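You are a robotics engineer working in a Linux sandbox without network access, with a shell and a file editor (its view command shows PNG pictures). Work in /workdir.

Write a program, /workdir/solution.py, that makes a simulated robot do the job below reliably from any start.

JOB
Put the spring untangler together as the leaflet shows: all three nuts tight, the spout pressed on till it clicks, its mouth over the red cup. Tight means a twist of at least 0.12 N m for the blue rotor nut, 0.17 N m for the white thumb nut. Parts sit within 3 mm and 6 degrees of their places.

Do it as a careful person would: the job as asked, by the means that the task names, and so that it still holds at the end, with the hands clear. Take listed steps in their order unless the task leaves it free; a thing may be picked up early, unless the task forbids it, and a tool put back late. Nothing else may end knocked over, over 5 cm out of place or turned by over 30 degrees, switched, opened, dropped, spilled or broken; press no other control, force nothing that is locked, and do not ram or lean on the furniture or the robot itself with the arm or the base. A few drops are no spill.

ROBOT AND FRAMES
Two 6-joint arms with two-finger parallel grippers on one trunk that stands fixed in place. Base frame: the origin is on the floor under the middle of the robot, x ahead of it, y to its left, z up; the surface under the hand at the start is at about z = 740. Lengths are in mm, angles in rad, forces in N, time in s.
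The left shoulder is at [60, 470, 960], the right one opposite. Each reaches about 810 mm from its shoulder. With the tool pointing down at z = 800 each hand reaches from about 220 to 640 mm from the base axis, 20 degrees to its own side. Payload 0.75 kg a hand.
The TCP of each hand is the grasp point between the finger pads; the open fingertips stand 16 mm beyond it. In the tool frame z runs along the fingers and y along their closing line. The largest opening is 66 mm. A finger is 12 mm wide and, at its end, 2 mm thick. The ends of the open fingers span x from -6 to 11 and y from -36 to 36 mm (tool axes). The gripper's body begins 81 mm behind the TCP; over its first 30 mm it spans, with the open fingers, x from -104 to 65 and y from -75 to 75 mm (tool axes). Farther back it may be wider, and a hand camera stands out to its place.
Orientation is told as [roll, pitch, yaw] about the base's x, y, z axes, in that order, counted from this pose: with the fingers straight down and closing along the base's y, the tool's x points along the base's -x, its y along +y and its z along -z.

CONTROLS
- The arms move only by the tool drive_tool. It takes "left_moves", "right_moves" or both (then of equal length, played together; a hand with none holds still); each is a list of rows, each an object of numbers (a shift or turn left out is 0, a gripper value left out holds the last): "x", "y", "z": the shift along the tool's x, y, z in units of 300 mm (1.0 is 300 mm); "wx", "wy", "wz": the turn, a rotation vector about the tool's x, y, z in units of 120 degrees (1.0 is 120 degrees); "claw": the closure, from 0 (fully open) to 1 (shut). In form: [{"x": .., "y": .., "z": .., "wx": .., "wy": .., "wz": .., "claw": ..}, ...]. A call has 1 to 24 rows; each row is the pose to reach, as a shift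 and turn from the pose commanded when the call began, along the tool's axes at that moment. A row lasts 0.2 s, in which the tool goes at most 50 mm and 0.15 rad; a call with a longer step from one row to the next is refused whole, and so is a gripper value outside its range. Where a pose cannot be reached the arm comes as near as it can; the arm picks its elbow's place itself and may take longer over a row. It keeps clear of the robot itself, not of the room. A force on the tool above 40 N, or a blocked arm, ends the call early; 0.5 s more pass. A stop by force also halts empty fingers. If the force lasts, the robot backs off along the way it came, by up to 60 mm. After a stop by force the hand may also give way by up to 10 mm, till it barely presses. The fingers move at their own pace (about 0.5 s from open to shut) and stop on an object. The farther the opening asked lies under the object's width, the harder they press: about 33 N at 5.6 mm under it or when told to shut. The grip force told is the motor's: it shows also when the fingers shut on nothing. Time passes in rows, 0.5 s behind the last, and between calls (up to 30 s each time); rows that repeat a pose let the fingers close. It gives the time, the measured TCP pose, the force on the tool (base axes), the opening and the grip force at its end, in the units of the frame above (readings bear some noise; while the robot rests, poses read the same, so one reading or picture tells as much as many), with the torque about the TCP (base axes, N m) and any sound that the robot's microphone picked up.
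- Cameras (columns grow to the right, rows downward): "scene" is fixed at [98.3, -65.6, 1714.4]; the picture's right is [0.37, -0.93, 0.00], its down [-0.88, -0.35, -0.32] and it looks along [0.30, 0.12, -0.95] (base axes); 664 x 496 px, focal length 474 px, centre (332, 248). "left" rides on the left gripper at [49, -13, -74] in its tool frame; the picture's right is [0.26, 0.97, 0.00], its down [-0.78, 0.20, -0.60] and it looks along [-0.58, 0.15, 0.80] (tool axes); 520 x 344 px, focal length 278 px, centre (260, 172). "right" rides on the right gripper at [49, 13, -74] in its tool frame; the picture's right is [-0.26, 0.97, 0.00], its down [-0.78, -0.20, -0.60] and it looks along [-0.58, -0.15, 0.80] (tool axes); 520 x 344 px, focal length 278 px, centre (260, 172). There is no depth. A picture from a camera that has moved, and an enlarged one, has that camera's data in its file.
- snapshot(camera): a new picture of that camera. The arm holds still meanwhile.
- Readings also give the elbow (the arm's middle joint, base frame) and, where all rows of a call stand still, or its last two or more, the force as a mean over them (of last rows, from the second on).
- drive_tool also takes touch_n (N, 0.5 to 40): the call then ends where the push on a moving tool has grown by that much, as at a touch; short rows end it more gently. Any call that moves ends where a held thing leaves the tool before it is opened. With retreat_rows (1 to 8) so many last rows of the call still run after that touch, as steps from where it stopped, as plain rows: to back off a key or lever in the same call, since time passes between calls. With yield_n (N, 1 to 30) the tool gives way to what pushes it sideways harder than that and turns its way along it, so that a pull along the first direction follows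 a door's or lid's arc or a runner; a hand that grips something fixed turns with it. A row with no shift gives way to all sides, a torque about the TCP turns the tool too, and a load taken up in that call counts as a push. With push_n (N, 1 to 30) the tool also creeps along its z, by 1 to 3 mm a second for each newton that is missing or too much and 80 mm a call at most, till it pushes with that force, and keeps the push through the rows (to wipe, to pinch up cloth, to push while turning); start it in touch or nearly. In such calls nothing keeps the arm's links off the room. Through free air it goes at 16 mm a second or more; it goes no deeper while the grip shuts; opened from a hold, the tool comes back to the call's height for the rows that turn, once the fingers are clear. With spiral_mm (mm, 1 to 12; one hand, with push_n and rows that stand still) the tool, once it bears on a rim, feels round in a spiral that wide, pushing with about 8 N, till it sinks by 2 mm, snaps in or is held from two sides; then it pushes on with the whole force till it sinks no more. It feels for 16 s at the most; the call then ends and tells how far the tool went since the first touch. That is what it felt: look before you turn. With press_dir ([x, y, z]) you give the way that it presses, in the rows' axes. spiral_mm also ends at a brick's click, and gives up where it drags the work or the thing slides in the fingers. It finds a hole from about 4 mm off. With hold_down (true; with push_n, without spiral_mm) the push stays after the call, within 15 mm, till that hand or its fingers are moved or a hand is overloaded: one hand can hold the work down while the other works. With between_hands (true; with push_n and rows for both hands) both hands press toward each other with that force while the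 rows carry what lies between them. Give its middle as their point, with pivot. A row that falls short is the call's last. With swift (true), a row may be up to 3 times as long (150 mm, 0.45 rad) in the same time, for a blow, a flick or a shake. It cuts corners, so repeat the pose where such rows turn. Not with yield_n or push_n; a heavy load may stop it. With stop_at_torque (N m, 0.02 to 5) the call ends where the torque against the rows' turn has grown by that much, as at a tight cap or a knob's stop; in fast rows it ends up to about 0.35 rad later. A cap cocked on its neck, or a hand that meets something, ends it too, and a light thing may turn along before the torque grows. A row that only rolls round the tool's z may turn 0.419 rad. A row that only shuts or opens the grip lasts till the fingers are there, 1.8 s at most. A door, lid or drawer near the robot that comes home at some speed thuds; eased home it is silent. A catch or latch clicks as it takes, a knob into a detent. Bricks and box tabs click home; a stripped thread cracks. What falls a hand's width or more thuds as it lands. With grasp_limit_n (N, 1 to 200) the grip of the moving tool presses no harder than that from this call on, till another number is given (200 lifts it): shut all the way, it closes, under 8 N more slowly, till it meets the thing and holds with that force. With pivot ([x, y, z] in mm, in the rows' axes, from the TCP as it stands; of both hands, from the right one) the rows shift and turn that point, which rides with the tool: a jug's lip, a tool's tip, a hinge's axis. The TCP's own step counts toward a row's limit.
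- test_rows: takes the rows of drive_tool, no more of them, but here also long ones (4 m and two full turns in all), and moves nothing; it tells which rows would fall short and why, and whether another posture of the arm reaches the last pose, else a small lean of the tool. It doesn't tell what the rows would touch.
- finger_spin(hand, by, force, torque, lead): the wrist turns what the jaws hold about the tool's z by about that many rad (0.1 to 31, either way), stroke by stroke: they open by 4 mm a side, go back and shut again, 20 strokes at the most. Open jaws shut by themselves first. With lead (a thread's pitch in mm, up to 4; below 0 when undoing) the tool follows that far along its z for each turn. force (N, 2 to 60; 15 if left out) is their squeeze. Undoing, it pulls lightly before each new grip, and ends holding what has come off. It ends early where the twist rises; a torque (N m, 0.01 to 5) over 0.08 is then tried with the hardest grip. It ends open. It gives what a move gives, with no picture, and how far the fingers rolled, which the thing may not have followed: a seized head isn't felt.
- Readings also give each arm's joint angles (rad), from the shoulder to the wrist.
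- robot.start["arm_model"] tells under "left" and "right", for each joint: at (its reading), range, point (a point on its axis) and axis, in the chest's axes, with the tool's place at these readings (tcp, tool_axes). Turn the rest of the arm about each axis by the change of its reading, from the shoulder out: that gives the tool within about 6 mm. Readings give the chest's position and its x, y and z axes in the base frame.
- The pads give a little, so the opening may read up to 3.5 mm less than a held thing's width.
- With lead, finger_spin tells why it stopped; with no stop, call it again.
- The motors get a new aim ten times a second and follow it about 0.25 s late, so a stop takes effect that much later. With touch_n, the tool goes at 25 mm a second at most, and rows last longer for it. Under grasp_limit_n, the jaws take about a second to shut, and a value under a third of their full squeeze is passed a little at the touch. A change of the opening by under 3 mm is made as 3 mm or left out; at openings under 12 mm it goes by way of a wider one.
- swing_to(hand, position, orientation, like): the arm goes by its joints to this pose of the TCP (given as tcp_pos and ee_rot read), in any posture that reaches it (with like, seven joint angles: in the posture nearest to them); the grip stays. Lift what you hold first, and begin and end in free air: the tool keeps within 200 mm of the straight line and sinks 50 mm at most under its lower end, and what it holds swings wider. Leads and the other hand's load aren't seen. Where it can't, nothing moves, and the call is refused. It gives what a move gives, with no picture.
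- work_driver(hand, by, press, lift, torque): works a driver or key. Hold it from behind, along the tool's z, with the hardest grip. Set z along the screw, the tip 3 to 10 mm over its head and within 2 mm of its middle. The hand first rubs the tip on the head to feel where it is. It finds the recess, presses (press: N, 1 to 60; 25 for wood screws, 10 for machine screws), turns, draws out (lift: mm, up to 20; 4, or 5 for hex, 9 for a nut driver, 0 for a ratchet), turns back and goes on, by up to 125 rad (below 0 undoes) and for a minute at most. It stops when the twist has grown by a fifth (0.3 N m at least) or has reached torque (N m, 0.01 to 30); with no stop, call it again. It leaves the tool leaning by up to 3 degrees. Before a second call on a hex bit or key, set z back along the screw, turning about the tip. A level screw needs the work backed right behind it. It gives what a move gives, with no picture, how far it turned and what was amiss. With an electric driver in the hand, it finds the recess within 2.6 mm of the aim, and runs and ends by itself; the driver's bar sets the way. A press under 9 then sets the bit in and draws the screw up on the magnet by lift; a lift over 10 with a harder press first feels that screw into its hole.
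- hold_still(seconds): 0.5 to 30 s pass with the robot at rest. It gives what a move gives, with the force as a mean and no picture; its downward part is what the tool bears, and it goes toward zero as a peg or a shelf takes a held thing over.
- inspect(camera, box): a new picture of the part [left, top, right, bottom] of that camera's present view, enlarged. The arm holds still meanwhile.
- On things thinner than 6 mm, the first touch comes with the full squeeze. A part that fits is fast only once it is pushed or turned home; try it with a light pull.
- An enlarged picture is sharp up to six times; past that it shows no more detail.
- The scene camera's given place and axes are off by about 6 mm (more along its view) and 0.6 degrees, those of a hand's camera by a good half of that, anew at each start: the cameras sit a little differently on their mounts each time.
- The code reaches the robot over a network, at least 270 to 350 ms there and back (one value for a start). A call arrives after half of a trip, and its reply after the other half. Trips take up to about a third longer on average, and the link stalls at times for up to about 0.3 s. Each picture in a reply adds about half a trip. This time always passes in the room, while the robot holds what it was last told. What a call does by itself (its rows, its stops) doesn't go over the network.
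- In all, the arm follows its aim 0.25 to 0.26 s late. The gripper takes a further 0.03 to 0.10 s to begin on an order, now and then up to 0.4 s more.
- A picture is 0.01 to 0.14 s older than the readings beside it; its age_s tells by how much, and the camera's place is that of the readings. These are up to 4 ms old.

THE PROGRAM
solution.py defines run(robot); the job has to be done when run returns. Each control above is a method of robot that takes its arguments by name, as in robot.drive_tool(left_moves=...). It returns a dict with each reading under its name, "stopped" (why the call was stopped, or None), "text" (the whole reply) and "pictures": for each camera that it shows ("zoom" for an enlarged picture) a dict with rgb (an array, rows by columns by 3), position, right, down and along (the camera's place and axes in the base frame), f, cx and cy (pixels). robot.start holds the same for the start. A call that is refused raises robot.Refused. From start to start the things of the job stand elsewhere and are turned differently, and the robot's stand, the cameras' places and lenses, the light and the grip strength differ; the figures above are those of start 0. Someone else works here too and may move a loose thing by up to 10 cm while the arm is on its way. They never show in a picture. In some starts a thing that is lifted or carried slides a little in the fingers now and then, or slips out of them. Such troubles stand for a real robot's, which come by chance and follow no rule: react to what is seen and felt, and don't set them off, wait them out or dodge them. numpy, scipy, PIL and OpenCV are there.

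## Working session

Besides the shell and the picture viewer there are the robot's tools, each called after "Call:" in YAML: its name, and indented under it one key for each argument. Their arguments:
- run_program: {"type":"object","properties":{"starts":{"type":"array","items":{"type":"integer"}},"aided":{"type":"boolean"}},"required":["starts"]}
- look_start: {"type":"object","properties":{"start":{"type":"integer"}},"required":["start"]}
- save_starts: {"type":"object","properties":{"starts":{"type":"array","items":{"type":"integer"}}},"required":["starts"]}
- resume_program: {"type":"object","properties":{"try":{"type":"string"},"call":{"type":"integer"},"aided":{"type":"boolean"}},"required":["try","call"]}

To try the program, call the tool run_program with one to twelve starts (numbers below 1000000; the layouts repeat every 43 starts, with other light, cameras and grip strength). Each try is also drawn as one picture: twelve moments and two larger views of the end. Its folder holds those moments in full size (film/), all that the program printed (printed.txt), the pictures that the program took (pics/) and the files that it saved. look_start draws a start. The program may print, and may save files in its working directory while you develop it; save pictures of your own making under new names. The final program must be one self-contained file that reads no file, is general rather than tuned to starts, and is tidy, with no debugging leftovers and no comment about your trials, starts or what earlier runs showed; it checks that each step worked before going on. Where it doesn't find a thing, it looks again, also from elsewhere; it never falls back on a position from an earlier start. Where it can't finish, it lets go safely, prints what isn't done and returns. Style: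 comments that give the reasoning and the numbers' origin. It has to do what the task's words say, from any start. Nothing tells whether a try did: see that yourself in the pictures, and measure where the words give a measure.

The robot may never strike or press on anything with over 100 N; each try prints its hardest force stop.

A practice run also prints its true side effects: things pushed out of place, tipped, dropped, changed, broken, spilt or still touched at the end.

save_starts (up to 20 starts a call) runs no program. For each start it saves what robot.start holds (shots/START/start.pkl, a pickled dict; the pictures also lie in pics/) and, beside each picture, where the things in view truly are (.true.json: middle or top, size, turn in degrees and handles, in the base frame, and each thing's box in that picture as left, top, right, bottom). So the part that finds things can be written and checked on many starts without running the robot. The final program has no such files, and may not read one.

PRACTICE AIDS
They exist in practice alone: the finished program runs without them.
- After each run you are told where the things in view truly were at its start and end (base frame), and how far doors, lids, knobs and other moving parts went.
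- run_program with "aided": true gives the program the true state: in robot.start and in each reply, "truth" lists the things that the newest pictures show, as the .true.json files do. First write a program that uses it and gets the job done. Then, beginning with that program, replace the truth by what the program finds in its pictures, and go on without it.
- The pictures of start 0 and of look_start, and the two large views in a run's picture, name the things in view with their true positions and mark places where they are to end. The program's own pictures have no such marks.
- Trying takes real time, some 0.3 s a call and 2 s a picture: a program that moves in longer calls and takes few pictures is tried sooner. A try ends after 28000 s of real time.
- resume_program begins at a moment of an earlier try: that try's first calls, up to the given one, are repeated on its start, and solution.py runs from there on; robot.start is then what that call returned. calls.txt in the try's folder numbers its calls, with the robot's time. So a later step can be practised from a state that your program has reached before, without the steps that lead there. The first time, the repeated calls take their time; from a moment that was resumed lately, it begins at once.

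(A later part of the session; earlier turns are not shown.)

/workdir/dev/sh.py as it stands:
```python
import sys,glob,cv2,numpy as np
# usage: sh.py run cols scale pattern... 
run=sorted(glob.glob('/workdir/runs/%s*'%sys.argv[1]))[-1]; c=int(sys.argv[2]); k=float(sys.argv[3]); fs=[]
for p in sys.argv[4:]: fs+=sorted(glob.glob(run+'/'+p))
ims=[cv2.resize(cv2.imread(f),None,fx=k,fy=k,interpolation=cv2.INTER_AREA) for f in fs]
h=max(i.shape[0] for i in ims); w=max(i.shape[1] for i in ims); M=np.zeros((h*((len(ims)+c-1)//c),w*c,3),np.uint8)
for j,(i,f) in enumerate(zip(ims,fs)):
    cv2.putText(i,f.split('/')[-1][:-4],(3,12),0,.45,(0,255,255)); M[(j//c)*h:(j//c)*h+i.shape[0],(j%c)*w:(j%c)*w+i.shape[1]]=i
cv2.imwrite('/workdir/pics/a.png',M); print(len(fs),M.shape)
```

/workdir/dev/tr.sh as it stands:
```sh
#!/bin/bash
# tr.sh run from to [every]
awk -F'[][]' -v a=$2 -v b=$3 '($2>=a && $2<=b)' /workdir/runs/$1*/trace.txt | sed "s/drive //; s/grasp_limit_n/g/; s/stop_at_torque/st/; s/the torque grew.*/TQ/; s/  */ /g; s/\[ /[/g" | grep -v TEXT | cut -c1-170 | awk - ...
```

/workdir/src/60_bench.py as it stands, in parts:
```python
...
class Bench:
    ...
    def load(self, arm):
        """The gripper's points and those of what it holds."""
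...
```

Call:
run_program:
  starts: [4,1,5,9]
  aided: true

```text
start 4: the program ran to its end; ended at 1791 s after 1070 calls; force stops 0; side effects: none; picture: runs/025_start4/film.png
truly, at the start (base frame, mm): untangler base middle [468.0, 55.0, 823.0], turned 6.0 degrees; orange rotor middle [418.0, 176.0, 748.0], turned 81.0 degrees; clear drum middle [437.0, 293.0, 775.0], turned -150.0 degrees; black drum lid middle [294.0, 319.0, 751.0], turned -90.0 degrees; red catch cup middle [283.0, -138.0, 764.0], turned 159.0 degrees; yellow funnel middle [305.0, 0.0, 766.0], turned 119.0 degrees; blue rotor nut middle [413.0, -185.0, 747.0], turned -90.0 degrees; white thumb nut middle [385.0, -97.0, 747.0], turned 46.0 degrees; white thumb nut middle [259.0, 135.0, 747.0], turned -153.0 degrees; grey outlet spout middle [320.0, 136.0, 749.0], turned 93.0 degrees; brass thumb nut middle [413.0, -233.0, 747.0], turned -90.0 degrees; ram bar middle [350.0, -290.0, 747.0], turned -90.0 degrees; steel lever middle [280.0, -293.0, 754.0], turned 180.0 degrees; peg board middle [485.0, -101.0, 759.0], turned -90.0 degrees; red spacer middle [473.0, -235.0, 750.0], turned -90.0 degrees; brass thumb nut middle [413.0, -293.0, 747.0], turned -90.0 degrees
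truly, at the end (base frame, mm): untangler base middle [439.0, 144.0, 823.0], turned 4.0 degrees; orange rotor middle [405.0, 142.0, 829.0], turned 19.0 degrees; clear drum middle [405.0, 142.0, 847.0], turned 90.0 degrees; black drum lid middle [406.0, 142.0, 893.0], turned 4.0 degrees; red catch cup middle [496.0, 148.0, 836.0], turned 143.0 degrees; yellow funnel middle [305.0, 0.0, 766.0], turned 119.0 degrees; white thumb nut middle [409.0, 90.0, 897.0], turned 116.0 degrees; white thumb nut middle [402.0, 194.0, 898.0], turned -56.0 degrees; grey outlet spout middle [320.0, 136.0, 749.0], turned 93.0 degrees; black ball knob middle [280.0, -440.0, 753.0], turned -90.0 degrees; steel lever middle [280.0, -293.0, 754.0], turned 180.0 degrees; brass die middle [350.0, -440.0, 751.0], turned -90.0 degrees; ram bar middle [350.0, -290.0, 747.0], turned -90.0 degrees; brass thumb nut middle [413.0, -293.0, 747.0], turned -90.0 degrees; blue bridge middle [332.0, -610.0, 765.0], turned -90.0 degrees; brass thumb nut middle [413.0, -233.0, 747.0], turned -90.0 degrees
0.12 0.12 0.05 0.12 0.12 0.11 0.12 0.11 0.12 0.12 0.03 0.08 0.08 0.06 0.11 0.12 0.12 0.09 0.04]
 [0.04 0.19 0.18 0.17 0.22 0.26 0.14 0.17 0.18 0.25 0.24 0.22 0.22 0.29 0.17 0.2  0.27 0.24 0.26 0.25 0.15 0.3  0.25 0.25 0.3  0.26 0.16 0.21 0.26 0.32 0.35]]
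[877 t1519 r1643]   turned -0.77 True -0.05908445835232405 23.0 [-2.85 -1.74 15.71]
[877 t1519 r1643]   tight: the wrist read 0.35 N m
[882 t1524 r1655]   seat white nut 0.618757730156659 0.9822648167610168 102 [-0.22 -0.33  0.19 -1.05  2.46  0.  ]
[882 t1524 r1655] STEP 9 screw the first white nut tight
[887 t1530 r1661]   seat white nut 0.45628674636085054 1.0 101 [-0.67 -0.11 -0.02  0.06 -0.16 -0.  ]
[889 t1537 r1664]   stroke left 1.9000000000000048 -2.8
[894 t1546 r1672]   turned 0.55 True -0.10494542330722106 24.0 [ 1.17  1.63 21.62]
[970 t1639 r1927]   twists [[0.01 0.02 0.06 0.12 0.12 0.12 0.12 0.12 0.12 0.12 0.12 0.12 0.12 0.12 0.12 0.12 0.12 0.12 0.12 0.12 0.12 0.09 0.12 0.12 0.12 0.07 0.11 0.09 0.09 0.11 0.08 0.12 0.04 0.11 0.05 0.12 0.07 0.08 0.12
  0.03 0.09 0.03 0.04 0.07 0.09 0.12 0.12 0.12 0.12]
 [0.06 0.12 0.17 0.17 0.16 0.19 0.15 0.21 0.19 0.2  0.21 0.19 0.15 0.2  0.23 0.22 0.19 0.21 0.24 0.22 0.28 0.24 0.22 0.25 0.3  0.26 0.28 0.28 0.26 0.29 0.15 0.28 0.21 0.31 0.23 0.29 0.29 0.16 0.28
  0.28 0.33 0.32 0.3  0.28 0.15 0.19 0.23 0.23 0.17]]
[971 t1640 r1932]   turned -0.2 True -0.008969723124366646 23.0 [ 0.62  0.19 18.63]
[1014 t1696 r2114]   twists [[0.01 0.02 0.03 0.06 0.12 0.12 0.03 0.04 0.03 0.01 0.04 0.01 0.04 0.01 0.04 0.12 0.12 0.12 0.04 0.03 0.09 0.12]
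 [0.09 0.14 0.24 0.14 0.11 0.3  0.32 0.33 0.33 0.27 0.33 0.29 0.33 0.24 0.23 0.22 0.19 0.28 0.32 0.28 0.24 0.58]]
[1015 t1699 r2125]   turned -0.38 True -0.07877491077188974 23.2 [-1.16  0.4  15.16]
[1015 t1699 r2125]   tight: the wrist read 0.58 N m
[1020 t1705 r2136]   seat white nut 0.5651401372677743 1.0 95 [-0.05 -0.24 -1.65  1.76 -0.1   0.  ]
[1020 t1705 r2136] STEP 10 put the cup in its dish
[1049 t1755 r2191]   peck 0 [-0.47  0.16  0.07]
[1054 t1762 r2198]   seat cup 0.9393319975981033 0.9180037379264832 225 [-0.1   0.16  0.24  0.11  0.02 -0.  ]
[1054 t1762 r2198] STEP 11 press the spout on
[1054 t1762 r2201]   no hand can get at the spout
[1058 t1771 r2210]   no hand can get at the spout
[1061 t1771 r2216]   no hand can get at the spout
[1064 t1771 r2222]   no hand can get at the spout
[1067 t1771 r2229]   no hand can get at the spout
[1070 t1771 r2236]   no hand can get at the spout
[1070 t1771 r2236] END at step 11 of 14

start 1: the program ran to its end; ended at 723 s after 482 calls; force stops 0; side effects: none; picture: runs/025_start1/film.png
truly, at the start (base frame, mm): untangler base middle [509.0, 28.0, 823.0], turned -103.0 degrees; orange rotor middle [313.0, 43.0, 748.0], turned 139.0 degrees; clear drum middle [512.0, 197.0, 775.0], turned -76.0 degrees; black drum lid middle [321.0, 164.0, 751.0], turned 96.0 degrees; red catch cup middle [393.0, -166.0, 764.0], turned -169.0 degrees; yellow funnel middle [576.0, -138.0, 766.0], turned 179.0 degrees; blue rotor nut middle [394.0, 42.0, 747.0], turned -60.0 degrees; white thumb nut middle [231.0, -199.0, 747.0], turned 34.0 degrees; white thumb nut middle [332.0, -125.0, 747.0], turned -126.0 degrees; grey outlet spout middle [293.0, -50.0, 749.0], turned 37.0 degrees; brass thumb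 nut middle [413.0, -283.0, 747.0], turned -90.0 degrees; ram bar middle [350.0, -340.0, 747.0], turned -90.0 degrees; peg board middle [509.0, -160.0, 759.0], turned -76.0 degrees; steel lever middle [280.0, -343.0, 754.0], turned 180.0 degrees; red spacer middle [473.0, -285.0, 750.0], turned -90.0 degrees; brass thumb nut middle [413.0, -343.0, 747.0], turned -90.0 degrees
truly, at the end (base frame, mm): untangler base middle [469.0, 116.0, 823.0], turned -130.0 degrees; orange rotor middle [313.0, 43.0, 748.0], turned 139.0 degrees; clear drum middle [265.0, 258.0, 775.0], turned -105.0 degrees; black drum lid middle [321.0, 164.0, 751.0], turned 96.0 degrees; red catch cup middle [393.0, -166.0, 764.0], turned -169.0 degrees; yellow funnel middle [576.0, -138.0, 766.0], turned 179.0 degrees; blue rotor nut middle [536.0, 272.0, 747.0], turned -162.0 degrees; white thumb nut middle [231.0, -199.0, 747.0], turned 34.0 degrees; white thumb nut middle [332.0, -125.0, 747.0], turned -126.0 degrees; grey outlet spout middle [293.0, -50.0, 749.0], turned 37.0 degrees; steel lever middle [280.0, -343.0, 754.0], turned 180.0 degrees; black ball knob middle [280.0, -490.0, 753.0], turned -90.0 degrees; ram bar middle [350.0, -340.0, 747.0], turned -90.0 degrees; brass die middle [350.0, -490.0, 751.0], turned -90.0 degrees; brass thumb nut middle [413.0, -343.0, 747.0], turned -90.0 degrees; brass thumb nut middle [413.0, -283.0, 747.0], turned -90.0 degrees
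[0 t0 r0] STEP 0 calibrate the cameras on the base
[85 t137 r108] calibrated on 1 + 16 + 16 views, which miss by 1.1 to 3.5 standard deviations
[86 t137 r111] STEP 1 find the parts
[184 t248 r232]   the board doesn't show yet
[184 t248 r233]    off/tilt: rotor 2/0, blue nut 1/0, drum 1/0, lid 2/0, white nut 2/0, white nut 126/0, cup 2/0, spout 5/87, funnel 2/0
[184 t248 r233] STEP 2 draw the base into reach
[184 t248 r236]   drawing the base by [-20. 200.] mm with the left hand, past ['drum']
[184 t248 r238]   moving the drum with the left hand
[251 t356 r330]   drawing the base by [-56.  44.] mm with the left hand, past ['lid']
[251 t356 r335]   moving the drum with the left hand
[271 t395 r368]   the lid can't be moved out of the base's way
[296 t402 r393]   drawing the base by [-68.  56.] mm with the left hand, past ['blue nut', 'lid']
[296 t402 r396]   moving the blue nut with the left hand
[324 t470 r442]   moving the drum with the left hand
[352 t517 r474]   the lid can't be moved out of the base's way
[363 t523 r486]   drawing the base by [-68.  56.] mm with the left hand, past ['lid']
[363 t523 r491]   moving the drum with the left hand
[383 t566 r521]   the lid can't be moved out of the base's way
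[394 t572 r535]   drawing the base by [-68.  56.] mm with the left hand, past ['lid']
[394 t572 r539]   moving the drum with the left hand
[414 t614 r570]   the lid can't be moved out of the base's way
[425 t620 r585]   drawing the base by [-68.  56.] mm with the left hand, past ['lid']
[425 t620 r589]   moving the drum with the left hand
[445 t663 r619]   the lid can't be moved out of the base's way
[456 t669 r632]   drawing the base by [-68.  56.] mm with the left hand, past ['lid']
[456 t669 r637]   moving the drum with the left hand
[481 t717 r669]   the lid can't be moved out of the base's way
[482 t723 r672] END at step 2 of 14

start 5: the program ran to its end; ended at 985 s after 624 calls; force stops 3, the hardest at 40 N; side effects: none; picture: runs/025_start5/film.png
truly, at the start (base frame, mm): untangler base middle [506.0, 64.0, 823.0], turned -83.0 degrees; orange rotor middle [260.0, 173.0, 748.0], turned -113.0 degrees; clear drum middle [561.0, 283.0, 775.0], turned 91.0 degrees; black drum lid middle [305.0, 289.0, 751.0], turned -77.0 degrees; red catch cup middle [282.0, -52.0, 764.0], turned 5.0 degrees; yellow funnel middle [375.0, 24.0, 766.0], turned -22.0 degrees; blue rotor nut middle [279.0, 58.0, 747.0], turned -80.0 degrees; white thumb nut middle [386.0, -58.0, 747.0], turned -70.0 degrees; white thumb nut middle [444.0, 252.0, 747.0], turned -27.0 degrees; grey outlet spout middle [379.0, -185.0, 749.0], turned 151.0 degrees; peg board middle [479.0, -105.0, 759.0], turned -90.0 degrees; brass thumb nut middle [413.0, -233.0, 747.0], turned -90.0 degrees; return spring middle [530.0, -235.0, 762.0], turned -90.0 degrees; ram bar middle [350.0, -290.0, 747.0], turned -90.0 degrees; brass thumb nut middle [413.0, -293.0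, 747.0], turned -90.0 degrees; steel lever middle [280.0, -293.0, 754.0], turned 180.0 degrees
truly, at the end (base frame, mm): untangler base middle [399.0, 164.0, 823.0], turned -92.0 degrees; orange rotor middle [401.0, 198.0, 829.0], turned -5.0 degrees; clear drum middle [561.0, 283.0, 775.0], turned 91.0 degrees; black drum lid middle [305.0, 289.0, 751.0], turned -77.0 degrees; red catch cup middle [282.0, -52.0, 764.0], turned 5.0 degrees; yellow funnel middle [419.0, 326.0, 766.0], turned -5.0 degrees; blue rotor nut middle [400.0, 198.0, 845.0], turned 20.0 degrees; white thumb nut middle [386.0, -58.0, 747.0], turned -70.0 degrees; white thumb nut middle [458.0, 285.0, 747.0], turned -71.0 degrees; grey outlet spout middle [379.0, -185.0, 749.0], turned 151.0 degrees; black ball knob middle [280.0, -440.0, 753.0], turned -90.0 degrees; steel lever middle [280.0, -293.0, 754.0], turned 180.0 degrees; brass die middle [350.0, -440.0, 751.0], turned -90.0 degrees; ram bar middle [350.0, -290.0, 747.0], turned -90.0 degrees; brass thumb nut middle [413.0, -293.0, 747.0], turned -90.0 degrees; blue bridge middle [332.0, -610.0, 765.0], turned -90.0 degrees
76]   turned 2.25 False 0.03195061348442425 22.4 [-0.36  0.28 23.26]
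[320 t530 r482]   turned 2.0 False -0.002411821241326242 23.0 [-0.47  0.48 23.36]
[324 t538 r488]   turned 1.75 False 0.06440359099152555 22.2 [-0.27  0.28 22.45]
[326 t543 r494]   turned 1.49 False 0.06844402107288773 23.2 [-0.48  0.27 21.15]
[328 t550 r501]   turned 1.24 False 0.0675009506025426 22.2 [-0.38  0.16 21.06]
[330 t557 r509]   turned 0.99 False 0.026465304393991175 23.2 [-0.57  0.37 21.27]
[332 t565 r519]   turned 0.73 False 0.003990984076800416 22.2 [-0.47  0.37 21.17]
[334 t573 r530]   turned 0.48 False 0.04817478280932613 23.2 [-0.37  0.17 21.57]
[336 t581 r538]   turned 0.23 False 0.0022307086802134516 22.2 [-0.17 -0.24 21.46]
[338 t589 r548]   turned -0.03 False -0.014059453862213451 23.2 [-0.57  0.47 21.37]
[340 t596 r557]   turned -0.24 True -0.17533399028143268 22.2 [-0.27  0.06 21.57]
[353 t612 r581]   twists [[ 0.01  0.03  0.08  0.12  0.12  0.08  0.05]
 [-0.04  0.06  0.06  0.17  0.23  0.24  0.3 ]]
[354 t614 r585]   turned -0.31 True -0.09052510042866342 22.1 [-0.57 -0.04 19.57]
[354 t614 r585]   tight: the wrist read 0.30 N m
[359 t619 r590]   seat blue nut 0.4003853169369922 0.9523809552192688 128 [-1.17 -0.06  3.4  -0.17 -0.72 -0.  ]
[362 t623 r592]   seat blue nut 0.6057021472166272 0.95652174949646 128 [-0.9   1.15  2.16  2.01 -0.57 -0.  ]
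[365 t629 r596]   seat blue nut 0.5364239154722321 0.9249985218048096 128 [-0.79 -1.1   3.57 -2.51 -0.59  0.  ]
[365 t629 r596]   the blue nut doesn't sit right
[397 t674 r643]   peck 0 [1.58 4.41 2.12]
[402 t680 r649]   seat blue nut 0.540585142962312 0.9235681295394897 127 [-1.15  0.99  3.42  1.52  2.84  0.  ]
[405 t684 r652]   seat blue nut 0.5535947076955877 0.9496601223945618 129 [-1.8   0.02  3.28 -1.99  2.13  0.  ]
[408 t688 r655]   seat blue nut 0.5685045390754375 0.95652174949646 129 [-1.57  0.13  2.67 -1.54  1.72  0.01]
[408 t688 r655]   the blue nut doesn't sit right
[437 t728 r700]   the left arm was stopped: stopped in row 3 (left hand): the force on the tool passed its limit at 40 N (the readings are from after the stop); the commanded pose is now the measured one
[444 t740 r718]   the left arm was stopped: stopped in row 5 (left hand): the force on the tool passed its limit at 40 N (the readings are from after the stop); the commanded pose is now the measured one
[453 t756 r741]   the blue nut has slipped out of the fingers
[623 t978 r917]   the blue nut is nowhere to be seen
[624 t985 r920] END at step 4 of 14

start 9: the program ran to its end; ended at 1915 s after 1227 calls; force stops 8, the hardest at 48 N; side effects: unt spout is still touched; picture: runs/025_start9/film.png
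truly, at the start (base frame, mm): untangler base middle [535.0, 63.0, 823.0], turned -91.0 degrees; orange rotor middle [365.0, 62.0, 748.0], turned -62.0 degrees; clear drum middle [593.0, 245.0, 775.0], turned -14.0 degrees; black drum lid middle [335.0, 205.0, 751.0], turned 80.0 degrees; red catch cup middle [433.0, -161.0, 764.0], turned 144.0 degrees; yellow funnel middle [605.0, -199.0, 766.0], turned 90.0 degrees; blue rotor nut middle [386.0, -43.0, 747.0], turned -35.0 degrees; white thumb nut middle [281.0, 16.0, 747.0], turned -158.0 degrees; white thumb nut middle [339.0, -30.0, 747.0], turned 105.0 degrees; grey outlet spout middle [454.0, -77.0, 749.0], turned 93.0 degrees; brass thumb nut middle [463.0, -283.0, 747.0], turned -90.0 degrees; ram bar middle [400.0, -340.0, 747.0], turned -90.0 degrees; steel lever middle [330.0, -343.0, 754.0], turned -180.0 degrees; peg board middle [557.0, -124.0, 759.0], turned -91.0 degrees; red spacer middle [523.0, -285.0, 750.0], turned -90.0 degrees; brass thumb nut middle [463.0, -343.0, 747.0], turned -90.0 degrees
truly, at the end (base frame, mm): untangler base middle [363.0, 150.0, 823.0], turned 89.0 degrees; orange rotor middle [363.0, 116.0, 829.0], turned -2.0 degrees; clear drum middle [364.0, 116.0, 847.0], turned 65.0 degrees; black drum lid middle [363.0, 116.0, 893.0], turned 89.0 degrees; red catch cup middle [363.0, 208.0, 836.0], turned 100.0 degrees; yellow funnel middle [605.0, -199.0, 766.0], turned 90.0 degrees; white thumb nut middle [311.0, 117.0, 898.0], turned -160.0 degrees; white thumb nut middle [415.0, 115.0, 897.0], turned -122.0 degrees; grey outlet spout middle [364.0, 172.0, 907.0], turned 89.0 degrees; steel lever middle [330.0, -343.0, 754.0], turned -180.0 degrees; black ball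 knob middle [330.0, -490.0, 753.0], turned -90.0 degrees; peg board middle [557.0, -124.0, 759.0], turned -91.0 degrees; ram bar middle [400.0, -340.0, 747.0], turned -90.0 degrees; brass die middle [400.0, -490.0, 751.0], turned -90.0 degrees; brass thumb nut middle [463.0, -343.0, 747.0], turned -90.0 degrees; brass thumb nut middle [463.0, -283.0, 747.0], turned -90.0 degrees
  peck 0 [-0.57 -0.43  0.47]
[1115 t1732 r1969]   seat cup 0.7870664522098223 0.9301977157592773 225 [-0.22  0.08  0.35 -0.06  0.22  0.  ]
[1115 t1732 r1969] STEP 11 press the spout on
[1133 t1764 r1993]   passing the spout to the left hand
[1179 t1831 r2100]   peck 0 [1.58 0.88 4.21]
[1180 t1833 r2105]   press 8 [-9.2  4.4 14.7] [ 2.32  0.16  2.95 -0.   -0.01 -0.01]
[1181 t1834 r2108]   press 12 [-6.5  3.7 19.9] [ 2.45  0.2   2.78 -0.   -0.01 -0.01]
[1182 t1835 r2110]   press 16 [-5.7  3.  20.9] [ 2.09 -0.1   2.71 -0.01  0.   -0.01]
[1183 t1836 r2113]   press 20 [ 0.2 -2.5 28.7] [ 1.92 -0.04  2.61 -0.01  0.01 -0.01]
[1184 t1837 r2116]   press 24 [ 4.9 -4.7 33.7] [ 1.6   0.15  2.11 -0.01  0.02 -0.02]
[1185 t1838 r2119]   press 28 [-1.6  0.8 33.5] [ 1.46  0.14  1.93 -0.01  0.03 -0.02]
[1186 t1839 r2122]   press 32 [-3.3  0.1 33.5] [ 0.93  0.08 -1.07 -0.01  0.03 -0.02]
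[1187 t1840 r2126]   press 36 [-7.3  5.1 -0.2] [ 1.49 -0.39 -0.03 -0.01  0.04 -0.02]
[1188 t1841 r2129]   the spout hasn't clicked
[1195 t1854 r2170]   the left arm was stopped: stopped in row 5 (left hand): the force on the tool passed its limit at 40 N (the readings are from after the stop); the commanded pose is now the measured one
[1204 t1875 r2235]   the left arm was stopped: stopped in row 9 (left hand): the force on the tool passed its limit at 47 N (the readings are from after the stop); the commanded pose is now the measured one
[1209 t1884 r2261]   the left arm was stopped: stopped in row 6 (left hand): the force on the tool passed its limit at 40 N (the readings are from after the stop); the commanded pose is now the measured one
[1215 t1894 r2289]   the left arm was stopped: stopped in row 4 (left hand): the force on the tool passed its limit at 45 N (the readings are from after the stop); the commanded pose is now the measured one
[1220 t1903 r2312]   the left arm was stopped: stopped in row 6 (left hand): the force on the tool passed its limit at 40 N (the readings are from after the stop); the commanded pose is now the measured one
[1226 t1914 r2340]   the left arm was stopped: stopped in row 5 (left hand): the force on the tool passed its limit at 48 N (the readings are from after the stop); the commanded pose is now the measured one
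[1227 t1915 r2346]   the left arm was stopped: stopped in row 5 (left hand): the force on the tool passed its limit at 40 N (the readings are from after the stop); the commanded pose is now the measured one
[1227 t1915 r2346] END at step 11 of 14
```

```bash
cd /workdir && grep -n "TEXT" runs/025_start9/trace.txt | cut -c1-260 | awk -F'TEXT' '{print $2}' | sed 's/[0-9.]\+/N/g' | sort | uniq -c | sort -rn | head -20; grep -i -n "click\|sound\|thud" runs/025_start*/trace.txt | cut -c1-200 | head; sed -n '/^\[1176\]/,/^\[1196\]/p' runs/025_start9/trace.txt | cut -c1-200
```

```text
     33  stops so far: N, the hardest at N N
      8  stops so far: N, the hardest at N N | stopped in row N (left hand): the force on the tool passed its limit at N N (the readings are from after the stop); the commanded pose is now the measured one
      4  stopped in row N (left hand): the held thing left the tool; the commanded pose is now the measured one
      3  stopped in row N (left hand): the torque grew by the amount asked; the commanded pose is now the measured one
      1  heard: snap
runs/025_start9/trace.txt:1328:[1188] #   the spout hasn't clicked
[1176] drive l 5 [473.7 201.3 927. ] F [ 3.8 -3.7  5.3] M [0.34 0.2  0.03] o 14.0 32.8  
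[1177] drive l 4 [473.6 201.5 926.9] F [ 5.3 -4.   4.7] M [0.32 0.19 0.02] o 14.0 33.0  
[1178] drive l 4 [473.9 201.4 926.1] F [-3.5  0.5 11.1] M [ 0.32  0.33 -0.02] o 14.0 32.8  
[1179]    fit spout left f458 e0.91 p0.71 n47 [0.08 0.2  0.29] [ 0.34 -1.02 -0.27] [473.73 200.14 893.71] 0.1s
[1179] #   peck 0 [1.58 0.88 4.21]
[1180] drive l 2 [472.9 201.1 924.8] F [-9.2  4.4 14.7] M [ 0.03 -0.2   0.03] o 14.0 32.9  
[1180]    TEXT heard: snap
[1180] #   press 8 [-9.2  4.4 14.7] [ 2.32  0.16  2.95 -0.   -0.01 -0.01]
[1181] drive l 1 [472.8 200.7 924.7] F [-6.5  3.7 19.9] M [-0.21  0.03  0.  ] o 14.0 33.1  
[1181] #   press 12 [-6.5  3.7 19.9] [ 2.45  0.2   2.78 -0.   -0.01 -0.01]
[1182] drive l 1 [472.7 200.9 924.6] F [-5.7  3.  20.9] M [-0.24 -0.13  0.01] o 14.0 32.8  
[1182] #   press 16 [-5.7  3.  20.9] [ 2.09 -0.1   2.71 -0.01  0.   -0.01]
[1183] drive l 1 [472.8 200.8 924.5] F [ 0.2 -2.5 28.7] M [ 0.    0.18 -0.01] o 14.0 32.8  
[1183] #   press 20 [ 0.2 -2.5 28.7] [ 1.92 -0.04  2.61 -0.01  0.01 -0.01]
[1184] drive l 1 [472.8 200.6 924. ] F [ 4.9 -4.7 33.7] M [ 0.11  0.27 -0.03] o 14.0 32.7  
[1184] #   press 24 [ 4.9 -4.7 33.7] [ 1.6   0.15  2.11 -0.01  0.02 -0.02]
[1185] drive l 1 [472.8 200.5 923.9] F [-1.6  0.8 33.5] M [0.   0.   0.01] o 14.0 33.3  
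[1185] #   press 28 [-1.6  0.8 33.5] [ 1.46  0.14  1.93 -0.01  0.03 -0.02]
[1186] drive l 1 [473.  200.7 920.8] F [-3.3  0.1 33.5] M [-0.37 -0.35 -0.05] o 14.4 33.4  
[1186] #   press 32 [-3.3  0.1 33.5] [ 0.93  0.08 -1.07 -0.01  0.03 -0.02]
[1187] drive l 1 [472.3 200.6 921.9] F [-7.3  5.1 -0.2] M [-0.26 -0.3  -0.02] o 14.0 32.7  stopped in row 1 (left hand): the force on the tool passed its limit at 41 N (the readings are from after the
[1187]    TEXT stops so far: 1, the hardest at 41 N | stopped in row 1 (left hand): the force on the tool passed its limit at 41 N (the readings are from after the stop); the commanded pose is now the
[1187] #   press 36 [-7.3  5.1 -0.2] [ 1.49 -0.39 -0.03 -0.01  0.04 -0.02]
[1188] drive l 1 [472.2 200.6 921.9] F [-7.1  5.   1. ] M [-0.37 -0.39  0.02] o 14.0 32.9  
[1188]    TEXT stops so far: 1, the hardest at 41 N
[1188] #   the spout hasn't clicked
[1189] drive r 3 [ 237.6 -403.  1100.9] F [3.  2.  3.7] M [-0.15  0.21  0.  ] o 34.8 0.0  
[1189]    TEXT stops so far: 1, the hardest at 41 N
[1190] drive r 2 [ 237.4 -403.8 1100.2] F [4.1 1.1 4.3] M [-0.06  0.27 -0.03] o 42.8 0.2 {'grasp_limit_n': 200} 
[1190]    TEXT stops so far: 1, the hardest at 41 N
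[1191] drive r 7 [ 232.5 -405.7 1115.5] F [-0.8 -0.6 -4. ] M [ 0.08 -0.17 -0.02] o 42.8 0.0  
[1191]    TEXT stops so far: 1, the hardest at 41 N
[1192] drive r 5 [ 225.9 -407.2 1145.7] F [-2.7 -1.6 -5.1] M [ 0.09 -0.19  0.  ] o 42.8 0.2  
[1192]    TEXT stops so far: 1, the hardest at 41 N
[1193] drive l 1 [472.3 200.5 922. ] F [-1.8  1.3  1.3] M [-0.21 -0.19 -0.01] o 14.0 33.2  
[1193]    TEXT stops so far: 1, the hardest at 41 N
[1194] drive l 8 [468.2 202.5 937.3] F [ -6.2   3.6 -14.6] M [-0.37 -0.22 -0.01] o 14.0 32.9  
[1194]    TEXT stops so far: 1, the hardest at 41 N
[1195] drive l 16 [447.4 215.5 923. ] F [-10.7   7.9   0.7] M [-0.43 -0.15 -0.2 ] o 14.8 32.9  stopped in row 5 (left hand): the force on the tool passed its limit at 40 N (the readings are from after
[1195]    TEXT stops so far: 2, the hardest at 41 N | stopped in row 5 (left hand): the force on the tool passed its limit at 40 N (the readings are from after the stop); the commanded pose is now the
[1195] #   the left arm was stopped: stopped in row 5 (left hand): the force on the tool passed its limit at 40 N (the readings are from after the stop); the commanded pose is now the measured one
[1196] drive r 4 [ 219.5 -407.9 1143.9] F [2.6 0.6 4.5] M [-0.02  0.25  0.03] o 42.8 0.1  
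```

View /workdir/runs/025_start9/film.png

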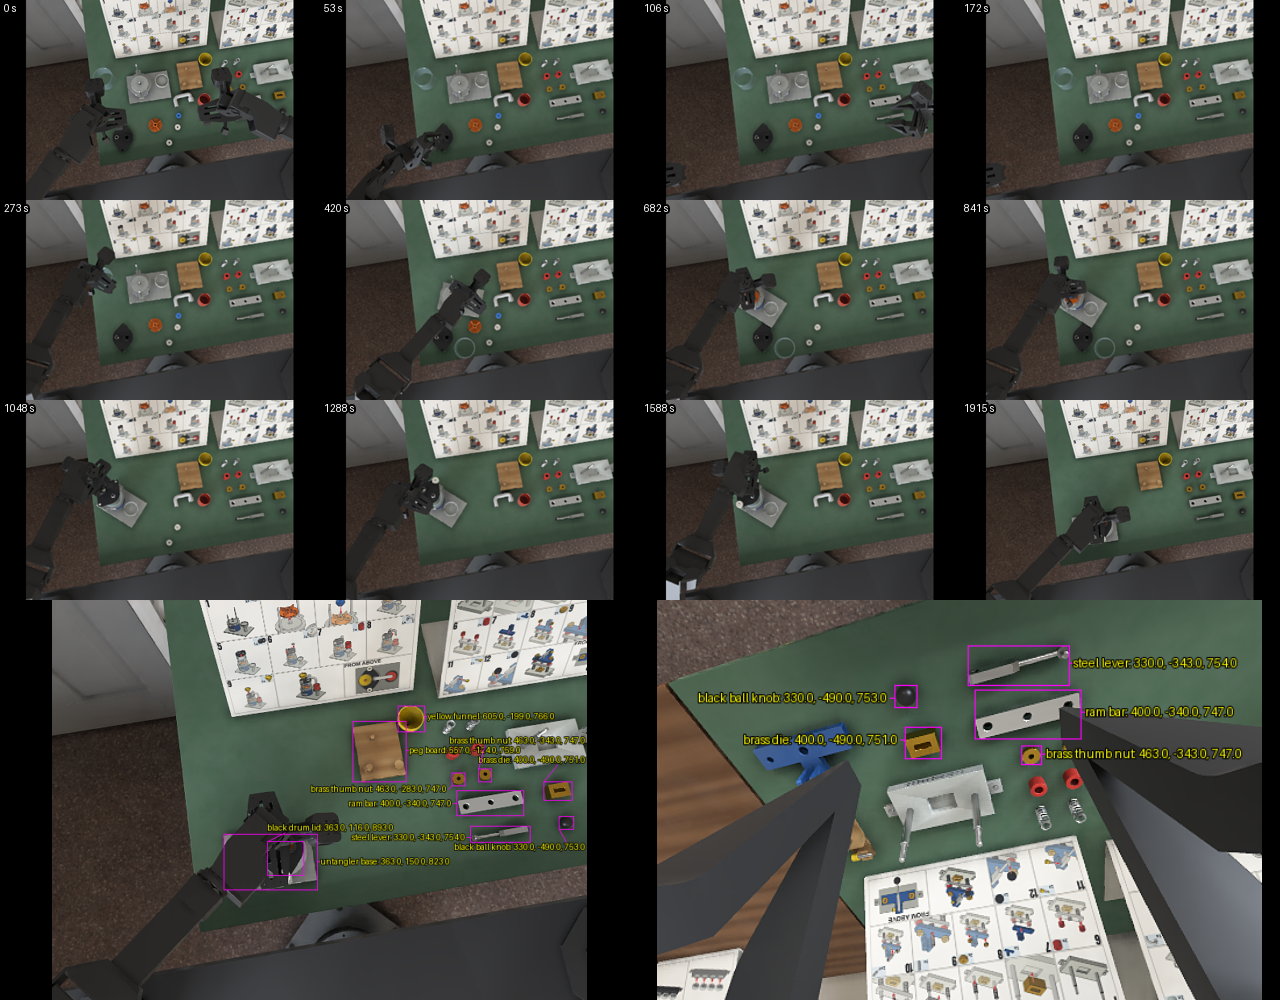

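```bash
cd /workdir && grep -v "turned\|^ \[\|^  0\." runs/025_start9/printed.txt | cut -c1-170 | head -70; echo; grep -v "turned" runs/025_start5/printed.txt | cut -c1-170 | head -24
```

```text
[0 t0 r0] STEP 0 calibrate the cameras on the base
[86 t141 r115] calibrated on 1 + 16 + 13 views, which miss by 1.4 to 6.5 standard deviations
[87 t141 r118] STEP 1 find the parts
[189 t258 r245]   the board doesn't show yet
[189 t258 r245]    off/tilt: rotor 0/0, blue nut 1/0, drum 1/0, lid 1/0, white nut 0/0, white nut 1/0, cup 1/0, spout 3/87, funnel 1/0
[189 t258 r245] STEP 2 draw the base into reach
[189 t258 r249]   drawing the base by [-56. 140.] mm with the left hand, past ['drum']
[189 t258 r250]   moving the drum with the left hand
[207 t295 r276]   the drum has slipped out of the fingers
[232 t298 r303]   drawing the base by [-56. 140.] mm with the left hand, past ['drum']
[232 t298 r305]   moving the drum with the left hand
[285 t404 r379]   drawing the base by [ -8. 104.] mm with the left hand, past []
[310 t452 r419] STEP 3 put the rotor on
[341 t506 r460]   peck 0 [-0.11  0.3  -0.9 ]
[346 t512 r466]   seat rotor 0.8155245943332761 1.0 181 [-0.22 -0.1  -0.58  0.23  0.72 -1.53]
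[346 t512 r466] STEP 4 screw the blue nut tight
[346 t512 r468]   moving the blue nut with the right hand
[411 t614 r547]   peck 0 [ 0.21 -0.25  6.6 ]
[416 t620 r553]   seat blue nut 0.49484842095149567 0.9545454382896423 128 [ 0.56  0.12  7.77  0.68 -1.78  0.  ]
[421 t625 r558]   seat blue nut 0.41970566430445033 0.9545454382896423 128 [-0.13 -0.2   6.29  0.15 -0.01 -0.  ]
[428 t636 r564]   stroke left 0.6000000000000032 -0.9999999999999982
[538 t852 r787]   twists [[ 0.01  0.04  0.06  0.12  0.12  0.05  0.12  0.05]
[539 t854 r790]   tight: the wrist read 0.35 N m
[544 t860 r795]   seat blue nut 0.5450553985643207 0.9504914879798889 128 [ 0.65  0.45  1.75  1.03 -1.91  0.  ]
[544 t860 r795] STEP 5 put the drum on
[575 t904 r839]   peck 0 [-0.56 -0.51 -1.56]
[580 t910 r843]   seat drum 0.7581342703331723 0.17517857253551483 195 [ 0.33  0.14 -1.05  0.55 -0.09  0.  ]
[580 t910 r843] STEP 6 put the lid on
[595 t935 r861]   the lid has slipped out of the fingers
[674 t1048 r1000]   peck 0 [-0.64 -0.22 -1.13]
[679 t1054 r1006]   seat lid 0.7522825929471247 0.9572170376777649 192 [-0.3  -0.21 -0.75 -0.06  0.17  0.45]
[679 t1054 r1006] STEP 7 run the first white nut down
[712 t1111 r1065]   peck 0 [0.51 0.55 6.4 ]
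[717 t1117 r1070]   seat white nut 0.5414592451001202 1.0 133 [ 0.08  0.42  5.78  1.48 -1.75  0.  ]
[722 t1122 r1075]   seat white nut 0.5039155538396767 0.9996706247329712 132 [-0.88 -0.22  4.42  0.07 -0.17 -0.  ]
[729 t1133 r1080]   stroke left 1.9000000000000048 -2.8
[772 t1225 r1182]   seat white nut 0.5893089226043302 0.9545454382896423 132 [-0.14 -0.92  1.12 -2.19  0.77  0.  ]
[772 t1225 r1182] STEP 8 screw the second white nut tight
[806 t1276 r1233]   peck 0 [-0.38 -1.07 16.24]
[821 t1292 r1257]   peck 1 [0.09 1.53 5.86]
[826 t1299 r1265]   seat white nut 0.5277238849108251 1.0 133 [-0.79  1.1   7.52  2.69  2.26 -0.  ]
[831 t1303 r1270]   seat white nut 0.44854589136106005 1.0 132 [ 0.56 -0.48  5.07  0.15  0.2  -0.  ]
[837 t1314 r1275]   stroke left 1.9000000000000048 -2.8
[941 t1495 r1601]   the left arm was stopped: stopped in row 1 (left hand): the held thing left the tool; the commanded pose is now the measured one
[955 t1514 r1618]   seat white nut 0.5332540706480131 1.0 101 [ 0.67 -0.46 -1.27  0.13  0.22  0.  ]
[959 t1522 r1622]   stroke left 1.9000000000000048 -2.8
[987 t1556 r1682]   twists [[0.01 0.02 0.01 0.04 0.04 0.11 0.12 0.12 0.12]
[988 t1557 r1686]   tight: the wrist read 0.39 N m
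[993 t1563 r1693]   seat white nut 0.640857724932082 1.0 101 [ 0.87  1.01 -2.58  1.33  0.08  0.  ]
[996 t1569 r1698]   seat white nut 0.6141788836336844 1.0 109 [-0.66 -0.46  0.29  0.51  1.01 -0.  ]
[996 t1569 r1698] STEP 9 screw the first white nut tight
[1001 t1575 r1704]   seat white nut 0.551023772736647 1.0 101 [-1.13 -0.28 -1.39  0.07 -0.16 -0.  ]
[1005 t1583 r1707]   stroke left 1.9000000000000048 -2.8
[1058 t1655 r1878]   twists [[0.01 0.02 0.06 0.12 0.12 0.12 0.12 0.12 0.12 0.12 0.12 0.12 0.12 0.12 0.12 0.12 0.12 0.12 0.12 0.12 0.12 0.12 0.11 0.12 0.12 0.09 0.04 0.12 
[1059 t1657 r1884]   tight: the wrist read 0.34 N m
[1064 t1662 r1892]   seat white nut 0.556441902731344 1.0 101 [ 0.11  0.12 -0.92 -0.42 -2.05  0.  ]
[1064 t1662 r1892] STEP 10 put the cup in its dish
[1110 t1726 r1962]   peck 0 [-0.57 -0.43  0.47]
[1115 t1732 r1969]   seat cup 0.7870664522098223 0.9301977157592773 225 [-0.22  0.08  0.35 -0.06  0.22  0.  ]
[1115 t1732 r1969] STEP 11 press the spout on
[1133 t1764 r1993]   passing the spout to the left hand
[1179 t1831 r2100]   peck 0 [1.58 0.88 4.21]
[1180 t1833 r2105]   press 8 [-9.2  4.4 14.7] [ 2.32  0.16  2.95 -0.   -0.01 -0.01]
[1181 t1834 r2108]   press 12 [-6.5  3.7 19.9] [ 2.45  0.2   2.78 -0.   -0.01 -0.01]
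[1182 t1835 r2110]   press 16 [-5.7  3.  20.9] [ 2.09 -0.1   2.71 -0.01  0.   -0.01]
[1183 t1836 r2113]   press 20 [ 0.2 -2.5 28.7] [ 1.92 -0.04  2.61 -0.01  0.01 -0.01]
[1184 t1837 r2116]   press 24 [ 4.9 -4.7 33.7] [ 1.6   0.15  2.11 -0.01  0.02 -0.02]
[1185 t1838 r2119]   press 28 [-1.6  0.8 33.5] [ 1.46  0.14  1.93 -0.01  0.03 -0.02]
[1186 t1839 r2122]   press 32 [-3.3  0.1 33.5] [ 0.93  0.08 -1.07 -0.01  0.03 -0.02]
[1187 t1840 r2126]   press 36 [-7.3  5.1 -0.2] [ 1.49 -0.39 -0.03 -0.01  0.04 -0.02]

[0 t0 r0] STEP 0 calibrate the cameras on the base
[84 t139 r112] calibrated on 1 + 16 + 16 views, which miss by 1.0 to 2.0 standard deviations
[85 t139 r115] STEP 1 find the parts
[152 t213 r207]    off/tilt: rotor 1/0, blue nut 1/0, drum 1/0, lid 1/0, white nut 1/0, white nut 1/0, cup 1/0, spout 2/91, funnel 1/0
[152 t213 r207] STEP 2 draw the base into reach
[152 t213 r210]   drawing the base by [-92.  56.] mm with the left hand, past ['funnel']
[152 t213 r212]   moving the funnel with the left hand
[197 t300 r280] STEP 3 put the rotor on
[232 t354 r328]   peck 0 [-0.83 -0.13  0.18]
[237 t362 r334]   seat rotor 0.8403018403409543 0.9704282283782959 169 [-0.   -0.15  0.03 -0.39  0.08 -1.29]
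[237 t362 r334] STEP 4 screw the blue nut tight
[268 t409 r380]   peck 0 [0.21 0.33 6.37]
[273 t416 r387]   seat blue nut 0.4133634283189495 0.9360287189483643 127 [-1.58 -0.2   9.2   0.13  0.87 -0.  ]
[277 t424 r392]   seat blue nut 0.6913525277708271 0.95652174949646 129 [-0.3   0.63  7.3   0.52 -0.37 -0.  ]
[282 t432 r398]   seat blue nut 0.4224493906102306 0.9505558609962463 127 [-0.44  0.05  7.07  0.05  0.04  0.  ]
[284 t437 r400]   stroke left 1.400000000000004 -0.1999999999999975
[353 t612 r581]   twists [[ 0.01  0.03  0.08  0.12  0.12  0.08  0.05]
 [-0.04  0.06  0.06  0.17  0.23  0.24  0.3 ]]
[354 t614 r585]   tight: the wrist read 0.30 N m
[359 t619 r590]   seat blue nut 0.4003853169369922 0.9523809552192688 128 [-1.17 -0.06  3.4  -0.17 -0.72 -0.  ]
[362 t623 r592]   seat blue nut 0.6057021472166272 0.95652174949646 128 [-0.9   1.15  2.16  2.01 -0.57 -0.  ]
[365 t629 r596]   seat blue nut 0.5364239154722321 0.9249985218048096 128 [-0.79 -1.1   3.57 -2.51 -0.59  0.  ]
[365 t629 r596]   the blue nut doesn't sit right
[397 t674 r643]   peck 0 [1.58 4.41 2.12]
```

```bash
cd /workdir && grep "turned\|stroke" runs/025_start5/printed.txt | cut -c1-120 | head -16;  dev/tr.sh 025_start5 338 362
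```

```text
[284 t437 r400]   stroke left 1.400000000000004 -0.1999999999999975
[288 t446 r407]   turned 5.55 False 0.0376121371677619 23.2 [-0.28 -0.01 22.94]
[292 t454 r414]   turned 5.29 False -0.0015513421239261938 22.2 [ 0.14 -0.11 24.85]
[294 t459 r419]   turned 5.04 False 0.031735168185744726 23.2 [ 0.14 -0.01 24.46]
[296 t465 r425]   turned 4.79 False 0.014938814188469741 22.2 [-0.37  0.39 23.65]
[298 t470 r430]   turned 4.53 False 0.01679016508971497 23.2 [-0.07 -0.12 23.75]
[300 t476 r436]   turned 4.28 False 0.039760325949285434 22.2 [-0.26  0.29 23.75]
[302 t482 r441]   turned 4.03 False 0.01042463844908014 23.2 [-0.07 -0.02 23.65]
[304 t488 r445]   turned 3.77 False -0.014387387897467083 22.2 [-0.16  0.19 23.55]
[306 t493 r450]   turned 3.52 False 0.03556456870218201 23.2 [-0.16  0.09 23.55]
[308 t498 r455]   turned 3.27 False 0.05322697591400448 22.2 [-0.16  0.28 23.56]
[310 t504 r460]   turned 3.01 False 0.017356215492744315 23.2 [-0.36  0.38 23.16]
[312 t510 r466]   turned 2.76 False 0.05735288540272768 22.2 [-0.16 -0.02 23.95]
[314 t516 r471]   turned 2.51 False 0.017385441942138747 23.2 [-0.16 -0.12 23.65]
[316 t522 r476]   turned 2.25 False 0.03195061348442425 22.4 [-0.36  0.28 23.26]
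[320 t530 r482]   turned 2.0 False -0.002411821241326242 23.0 [-0.47  0.48 23.36]
[338] l 14 [434.7 141.7 857.9] F [-0.7 1.2 0.1] M [-0.15 -0.1 -0.01] o 23.2 13.1 {'g': 15, 'st': 0.1} 
[338] # turned -0.03 False -0.014059453862213451 23.2 [-0.57 0.47 21.37]
[339] l 8 [435.2 141.3 858.1] F [0.2 -1.1 -0.4] M [-0.03 -0.01 0.03] o 29.1 0.0 
[339] home True 0
[340] l 14 [435. 141.3 858.1] F [-4.7 2.7 0.2] M [-0.12 -0.2 -0.17] o 22.2 12.6 {'g': 15, 'st': 0.1} stopped in row 14 (left hand): TQ
[340] # turned -0.24 True -0.17533399028143268 22.2 [-0.27 0.06 21.57]
[341] l 7 [434.9 141.3 858.1] F [-0.6 -0.2 -0.2] M [-0.01 0.06 0. ] o 29.3 0.0 
[341] home True 0
[342] l 2 [435. 141.4 858. ] F [3.9 -1.9 0.5] M [0.1 0.15 0.01] o 22.6 32.7 {'g': 200} 
[343] l 3 [435.2 141.4 857.9] F [2.5 -0.8 18.3] M [0.11 0.23 -0.16] o 22.6 33.4 
[344] l 1 [435.1 141.5 857.9] F [-4.3 4.4 15.9] M [-0.11 -0.12 -0.04] o 22.6 32.9 
[345] l 1 [435.2 141.4 857.6] F [4. -3.8 17.6] M [0.15 0.13 0.06] o 22.4 32.9 
[346] l 1 [435.2 141.4 856.9] F [2.2 -3.2 16.3] M [0.04 -0.01 0.06] o 21.9 33.1 
[347] l 1 [435.1 141.5 856.7] F [-0.2 -0.1 14.6] M [-0.06 -0.1 0.17] o 21.9 32.7 
[348] l 1 [435.2 141.4 856.5] F [3.1 -3.4 16.1] M [0.14 0.1 0.23] o 21.8 32.9 
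[349] l 1 [435.2 141.4 856.4] F [3.6 -3.7 17.8] M [0.12 0.08 0.24] o 21.9 33.5 
[350] l 1 [434.8 141.3 856.1] F [2.5 -1.3 13.8] M [0.12 0. 0.38] o 22.1 33.1 
[351] l 2 [434.8 141.3 856. ] F [3.9 -3.9 15.8] M [0.19 0.09 0.32] o 22.1 32.7 
[352] l 2 [434.8 141.3 856. ] F [4.7 -4.3 16.7] M [0.1 -0.01 0.3 ] o 22.1 32.8 
[353] l 2 [434.8 141.3 856. ] F [4.2 -4. 14.4] M [0.09 0.08 0.28] o 22.1 33.2 
[353] # twists [[0.01 0.03 0.08 0.12 0.12 0.08 0.05]
[354] l 5 [434.7 141.2 856.1] F [-1.5 2.4 0.3] M [-0.06 0.01 -0.09] o 22.1 33.3 
[354] # turned -0.31 True -0.09052510042866342 22.1 [-0.57 -0.04 19.57]
[354] # tight: the wrist read 0.30 N m
[355] l 2 [434.7 141.1 856.1] F [-0.4 0.4 0.7] M [0.12 0.07 0. ] o 29.0 0.0 {'g': 200} 
[356] l 7 [433.9 142.2 871.8] F [2. -1.1 -3.9] M [-0.1 -0.14 -0.03] o 29.0 0.1 
[357] l 5 [433.3 142.6 903. ] F [0.4 -1.1 -4.9] M [-0.11 -0.1 0. ] o 29.0 0.1 
[358] fit base left f369 e0.66 p0.93 n517 [-0.11 -0.29 0.03] [-0.04 -0.1 -0.17] [434.98 141.36 740.33] 0.1s
[359] fit blue nut left f996 e0.40 p0.95 n128 [-1.17 -0.06 3.4 ] [-0.17 -0.72 -0. ] [434.01 141. 839.93] 0.1s
[359] # seat blue nut 0.4003853169369922 0.9523809552192688 128 [-1.17 -0.06 3.4 -0.17 -0.72 -0. ]
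[360] l 8 [352.5 174.9 989. ] F [5.5 -4.8 1.1] M [0.12 0.08 -0.04] o 29.0 0.0 
[361] fit base left f464 e0.77 p0.92 n887 [0.29 -0.01 0.17] [0.01 0.02 0.28] [435.01 141.23 740.51] 0.1s
[362] fit blue nut left f1648 e0.61 p0.96 n128 [-0.9 1.15 2.16] [2.01 -0.57 -0. ] [433.7 141.89 838.87] 0.1s
[362] # seat blue nut 0.6057021472166272 0.95652174949646 128 [-0.9 1.15 2.16 2.01 -0.57 -0. ]
```

```bash
cd /workdir && python3 dev/sh.py 025_start5 3 0.9 'fits/0273_blue*' 'fits/0277_blue*' 'fits/0282_blue*' 'fits/0359_blue*' 'fits/0362_blue*' 'fits/0365_blue*'; cat shots/5/pics/*scene*.true.json | python3 -c "
import json,sys
for t in json.load(sys.stdin):
    if 'nut' in t['name'] or 'rotor' in t['name']: print(t)
" | cut -c1-300 | head -4; grep -rh "blue rotor nut" runs/0*/printed.txt | head -3; grep -h "TRUE blue" runs/0*/printed.txt | cut -c1-200| tail
```

```text
6 (620, 1404, 3)
[{'name': 'blue rotor nut', 'centre': [412.0, 142.0, 850.0], 'size': [24.0, 23.0, 14.0], 'yaw': 136.0, 'tilt': 0, 'foot_top_z': [843.0, 857.0]}]
[291 t544 r380]    TRUE blue nut [ -0.  -1. 107.] tilt 0 z [100. 114.] yaw 12.0
[298 t559 r389]    TRUE blue nut [ -0.  -1. 107.] tilt 0 z [100. 114.] yaw 12.0
[242 t437 r11]    TRUE blue nut [ -0.   -0.4 110. ] tilt 0 z [103. 117.] yaw 41.0
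[251 t459 r36]    TRUE blue nut [ -0.    0.2 109. ] tilt 0 z [102. 116.] yaw 82.0
[260 t480 r59]    TRUE blue nut [ -0.    0.2 108. ] tilt 0 z [101. 115.] yaw 75.0
[269 t504 r85]    TRUE blue nut [ -0.    0.2 107. ] tilt 0 z [100. 114.] yaw 55.0
[278 t526 r107]    TRUE blue nut [ -0.    0.2 106. ] tilt 0 z [ 99. 113.] yaw 54.0
[287 t548 r130]    TRUE blue nut [ -0.    0.2 105. ] tilt 0 z [ 98. 112.] yaw 16.0
[294 t565 r147]    TRUE blue nut [  0.    1.2 104. ] tilt 0 z [ 97. 111.] yaw 136.0
[374 t673 r228]    TRUE blue nut [  0.    0.6 104. ] tilt 0 z [ 97. 111.] yaw 135.0Traceback (most recent call last):
  File "<string>", line 4, in <module>
    if 'nut' in t['name'] or 'rotor' in t['name']: print(t)
                ~^^^^^^^^
TypeError: string indices must be integers, not 'str'
```

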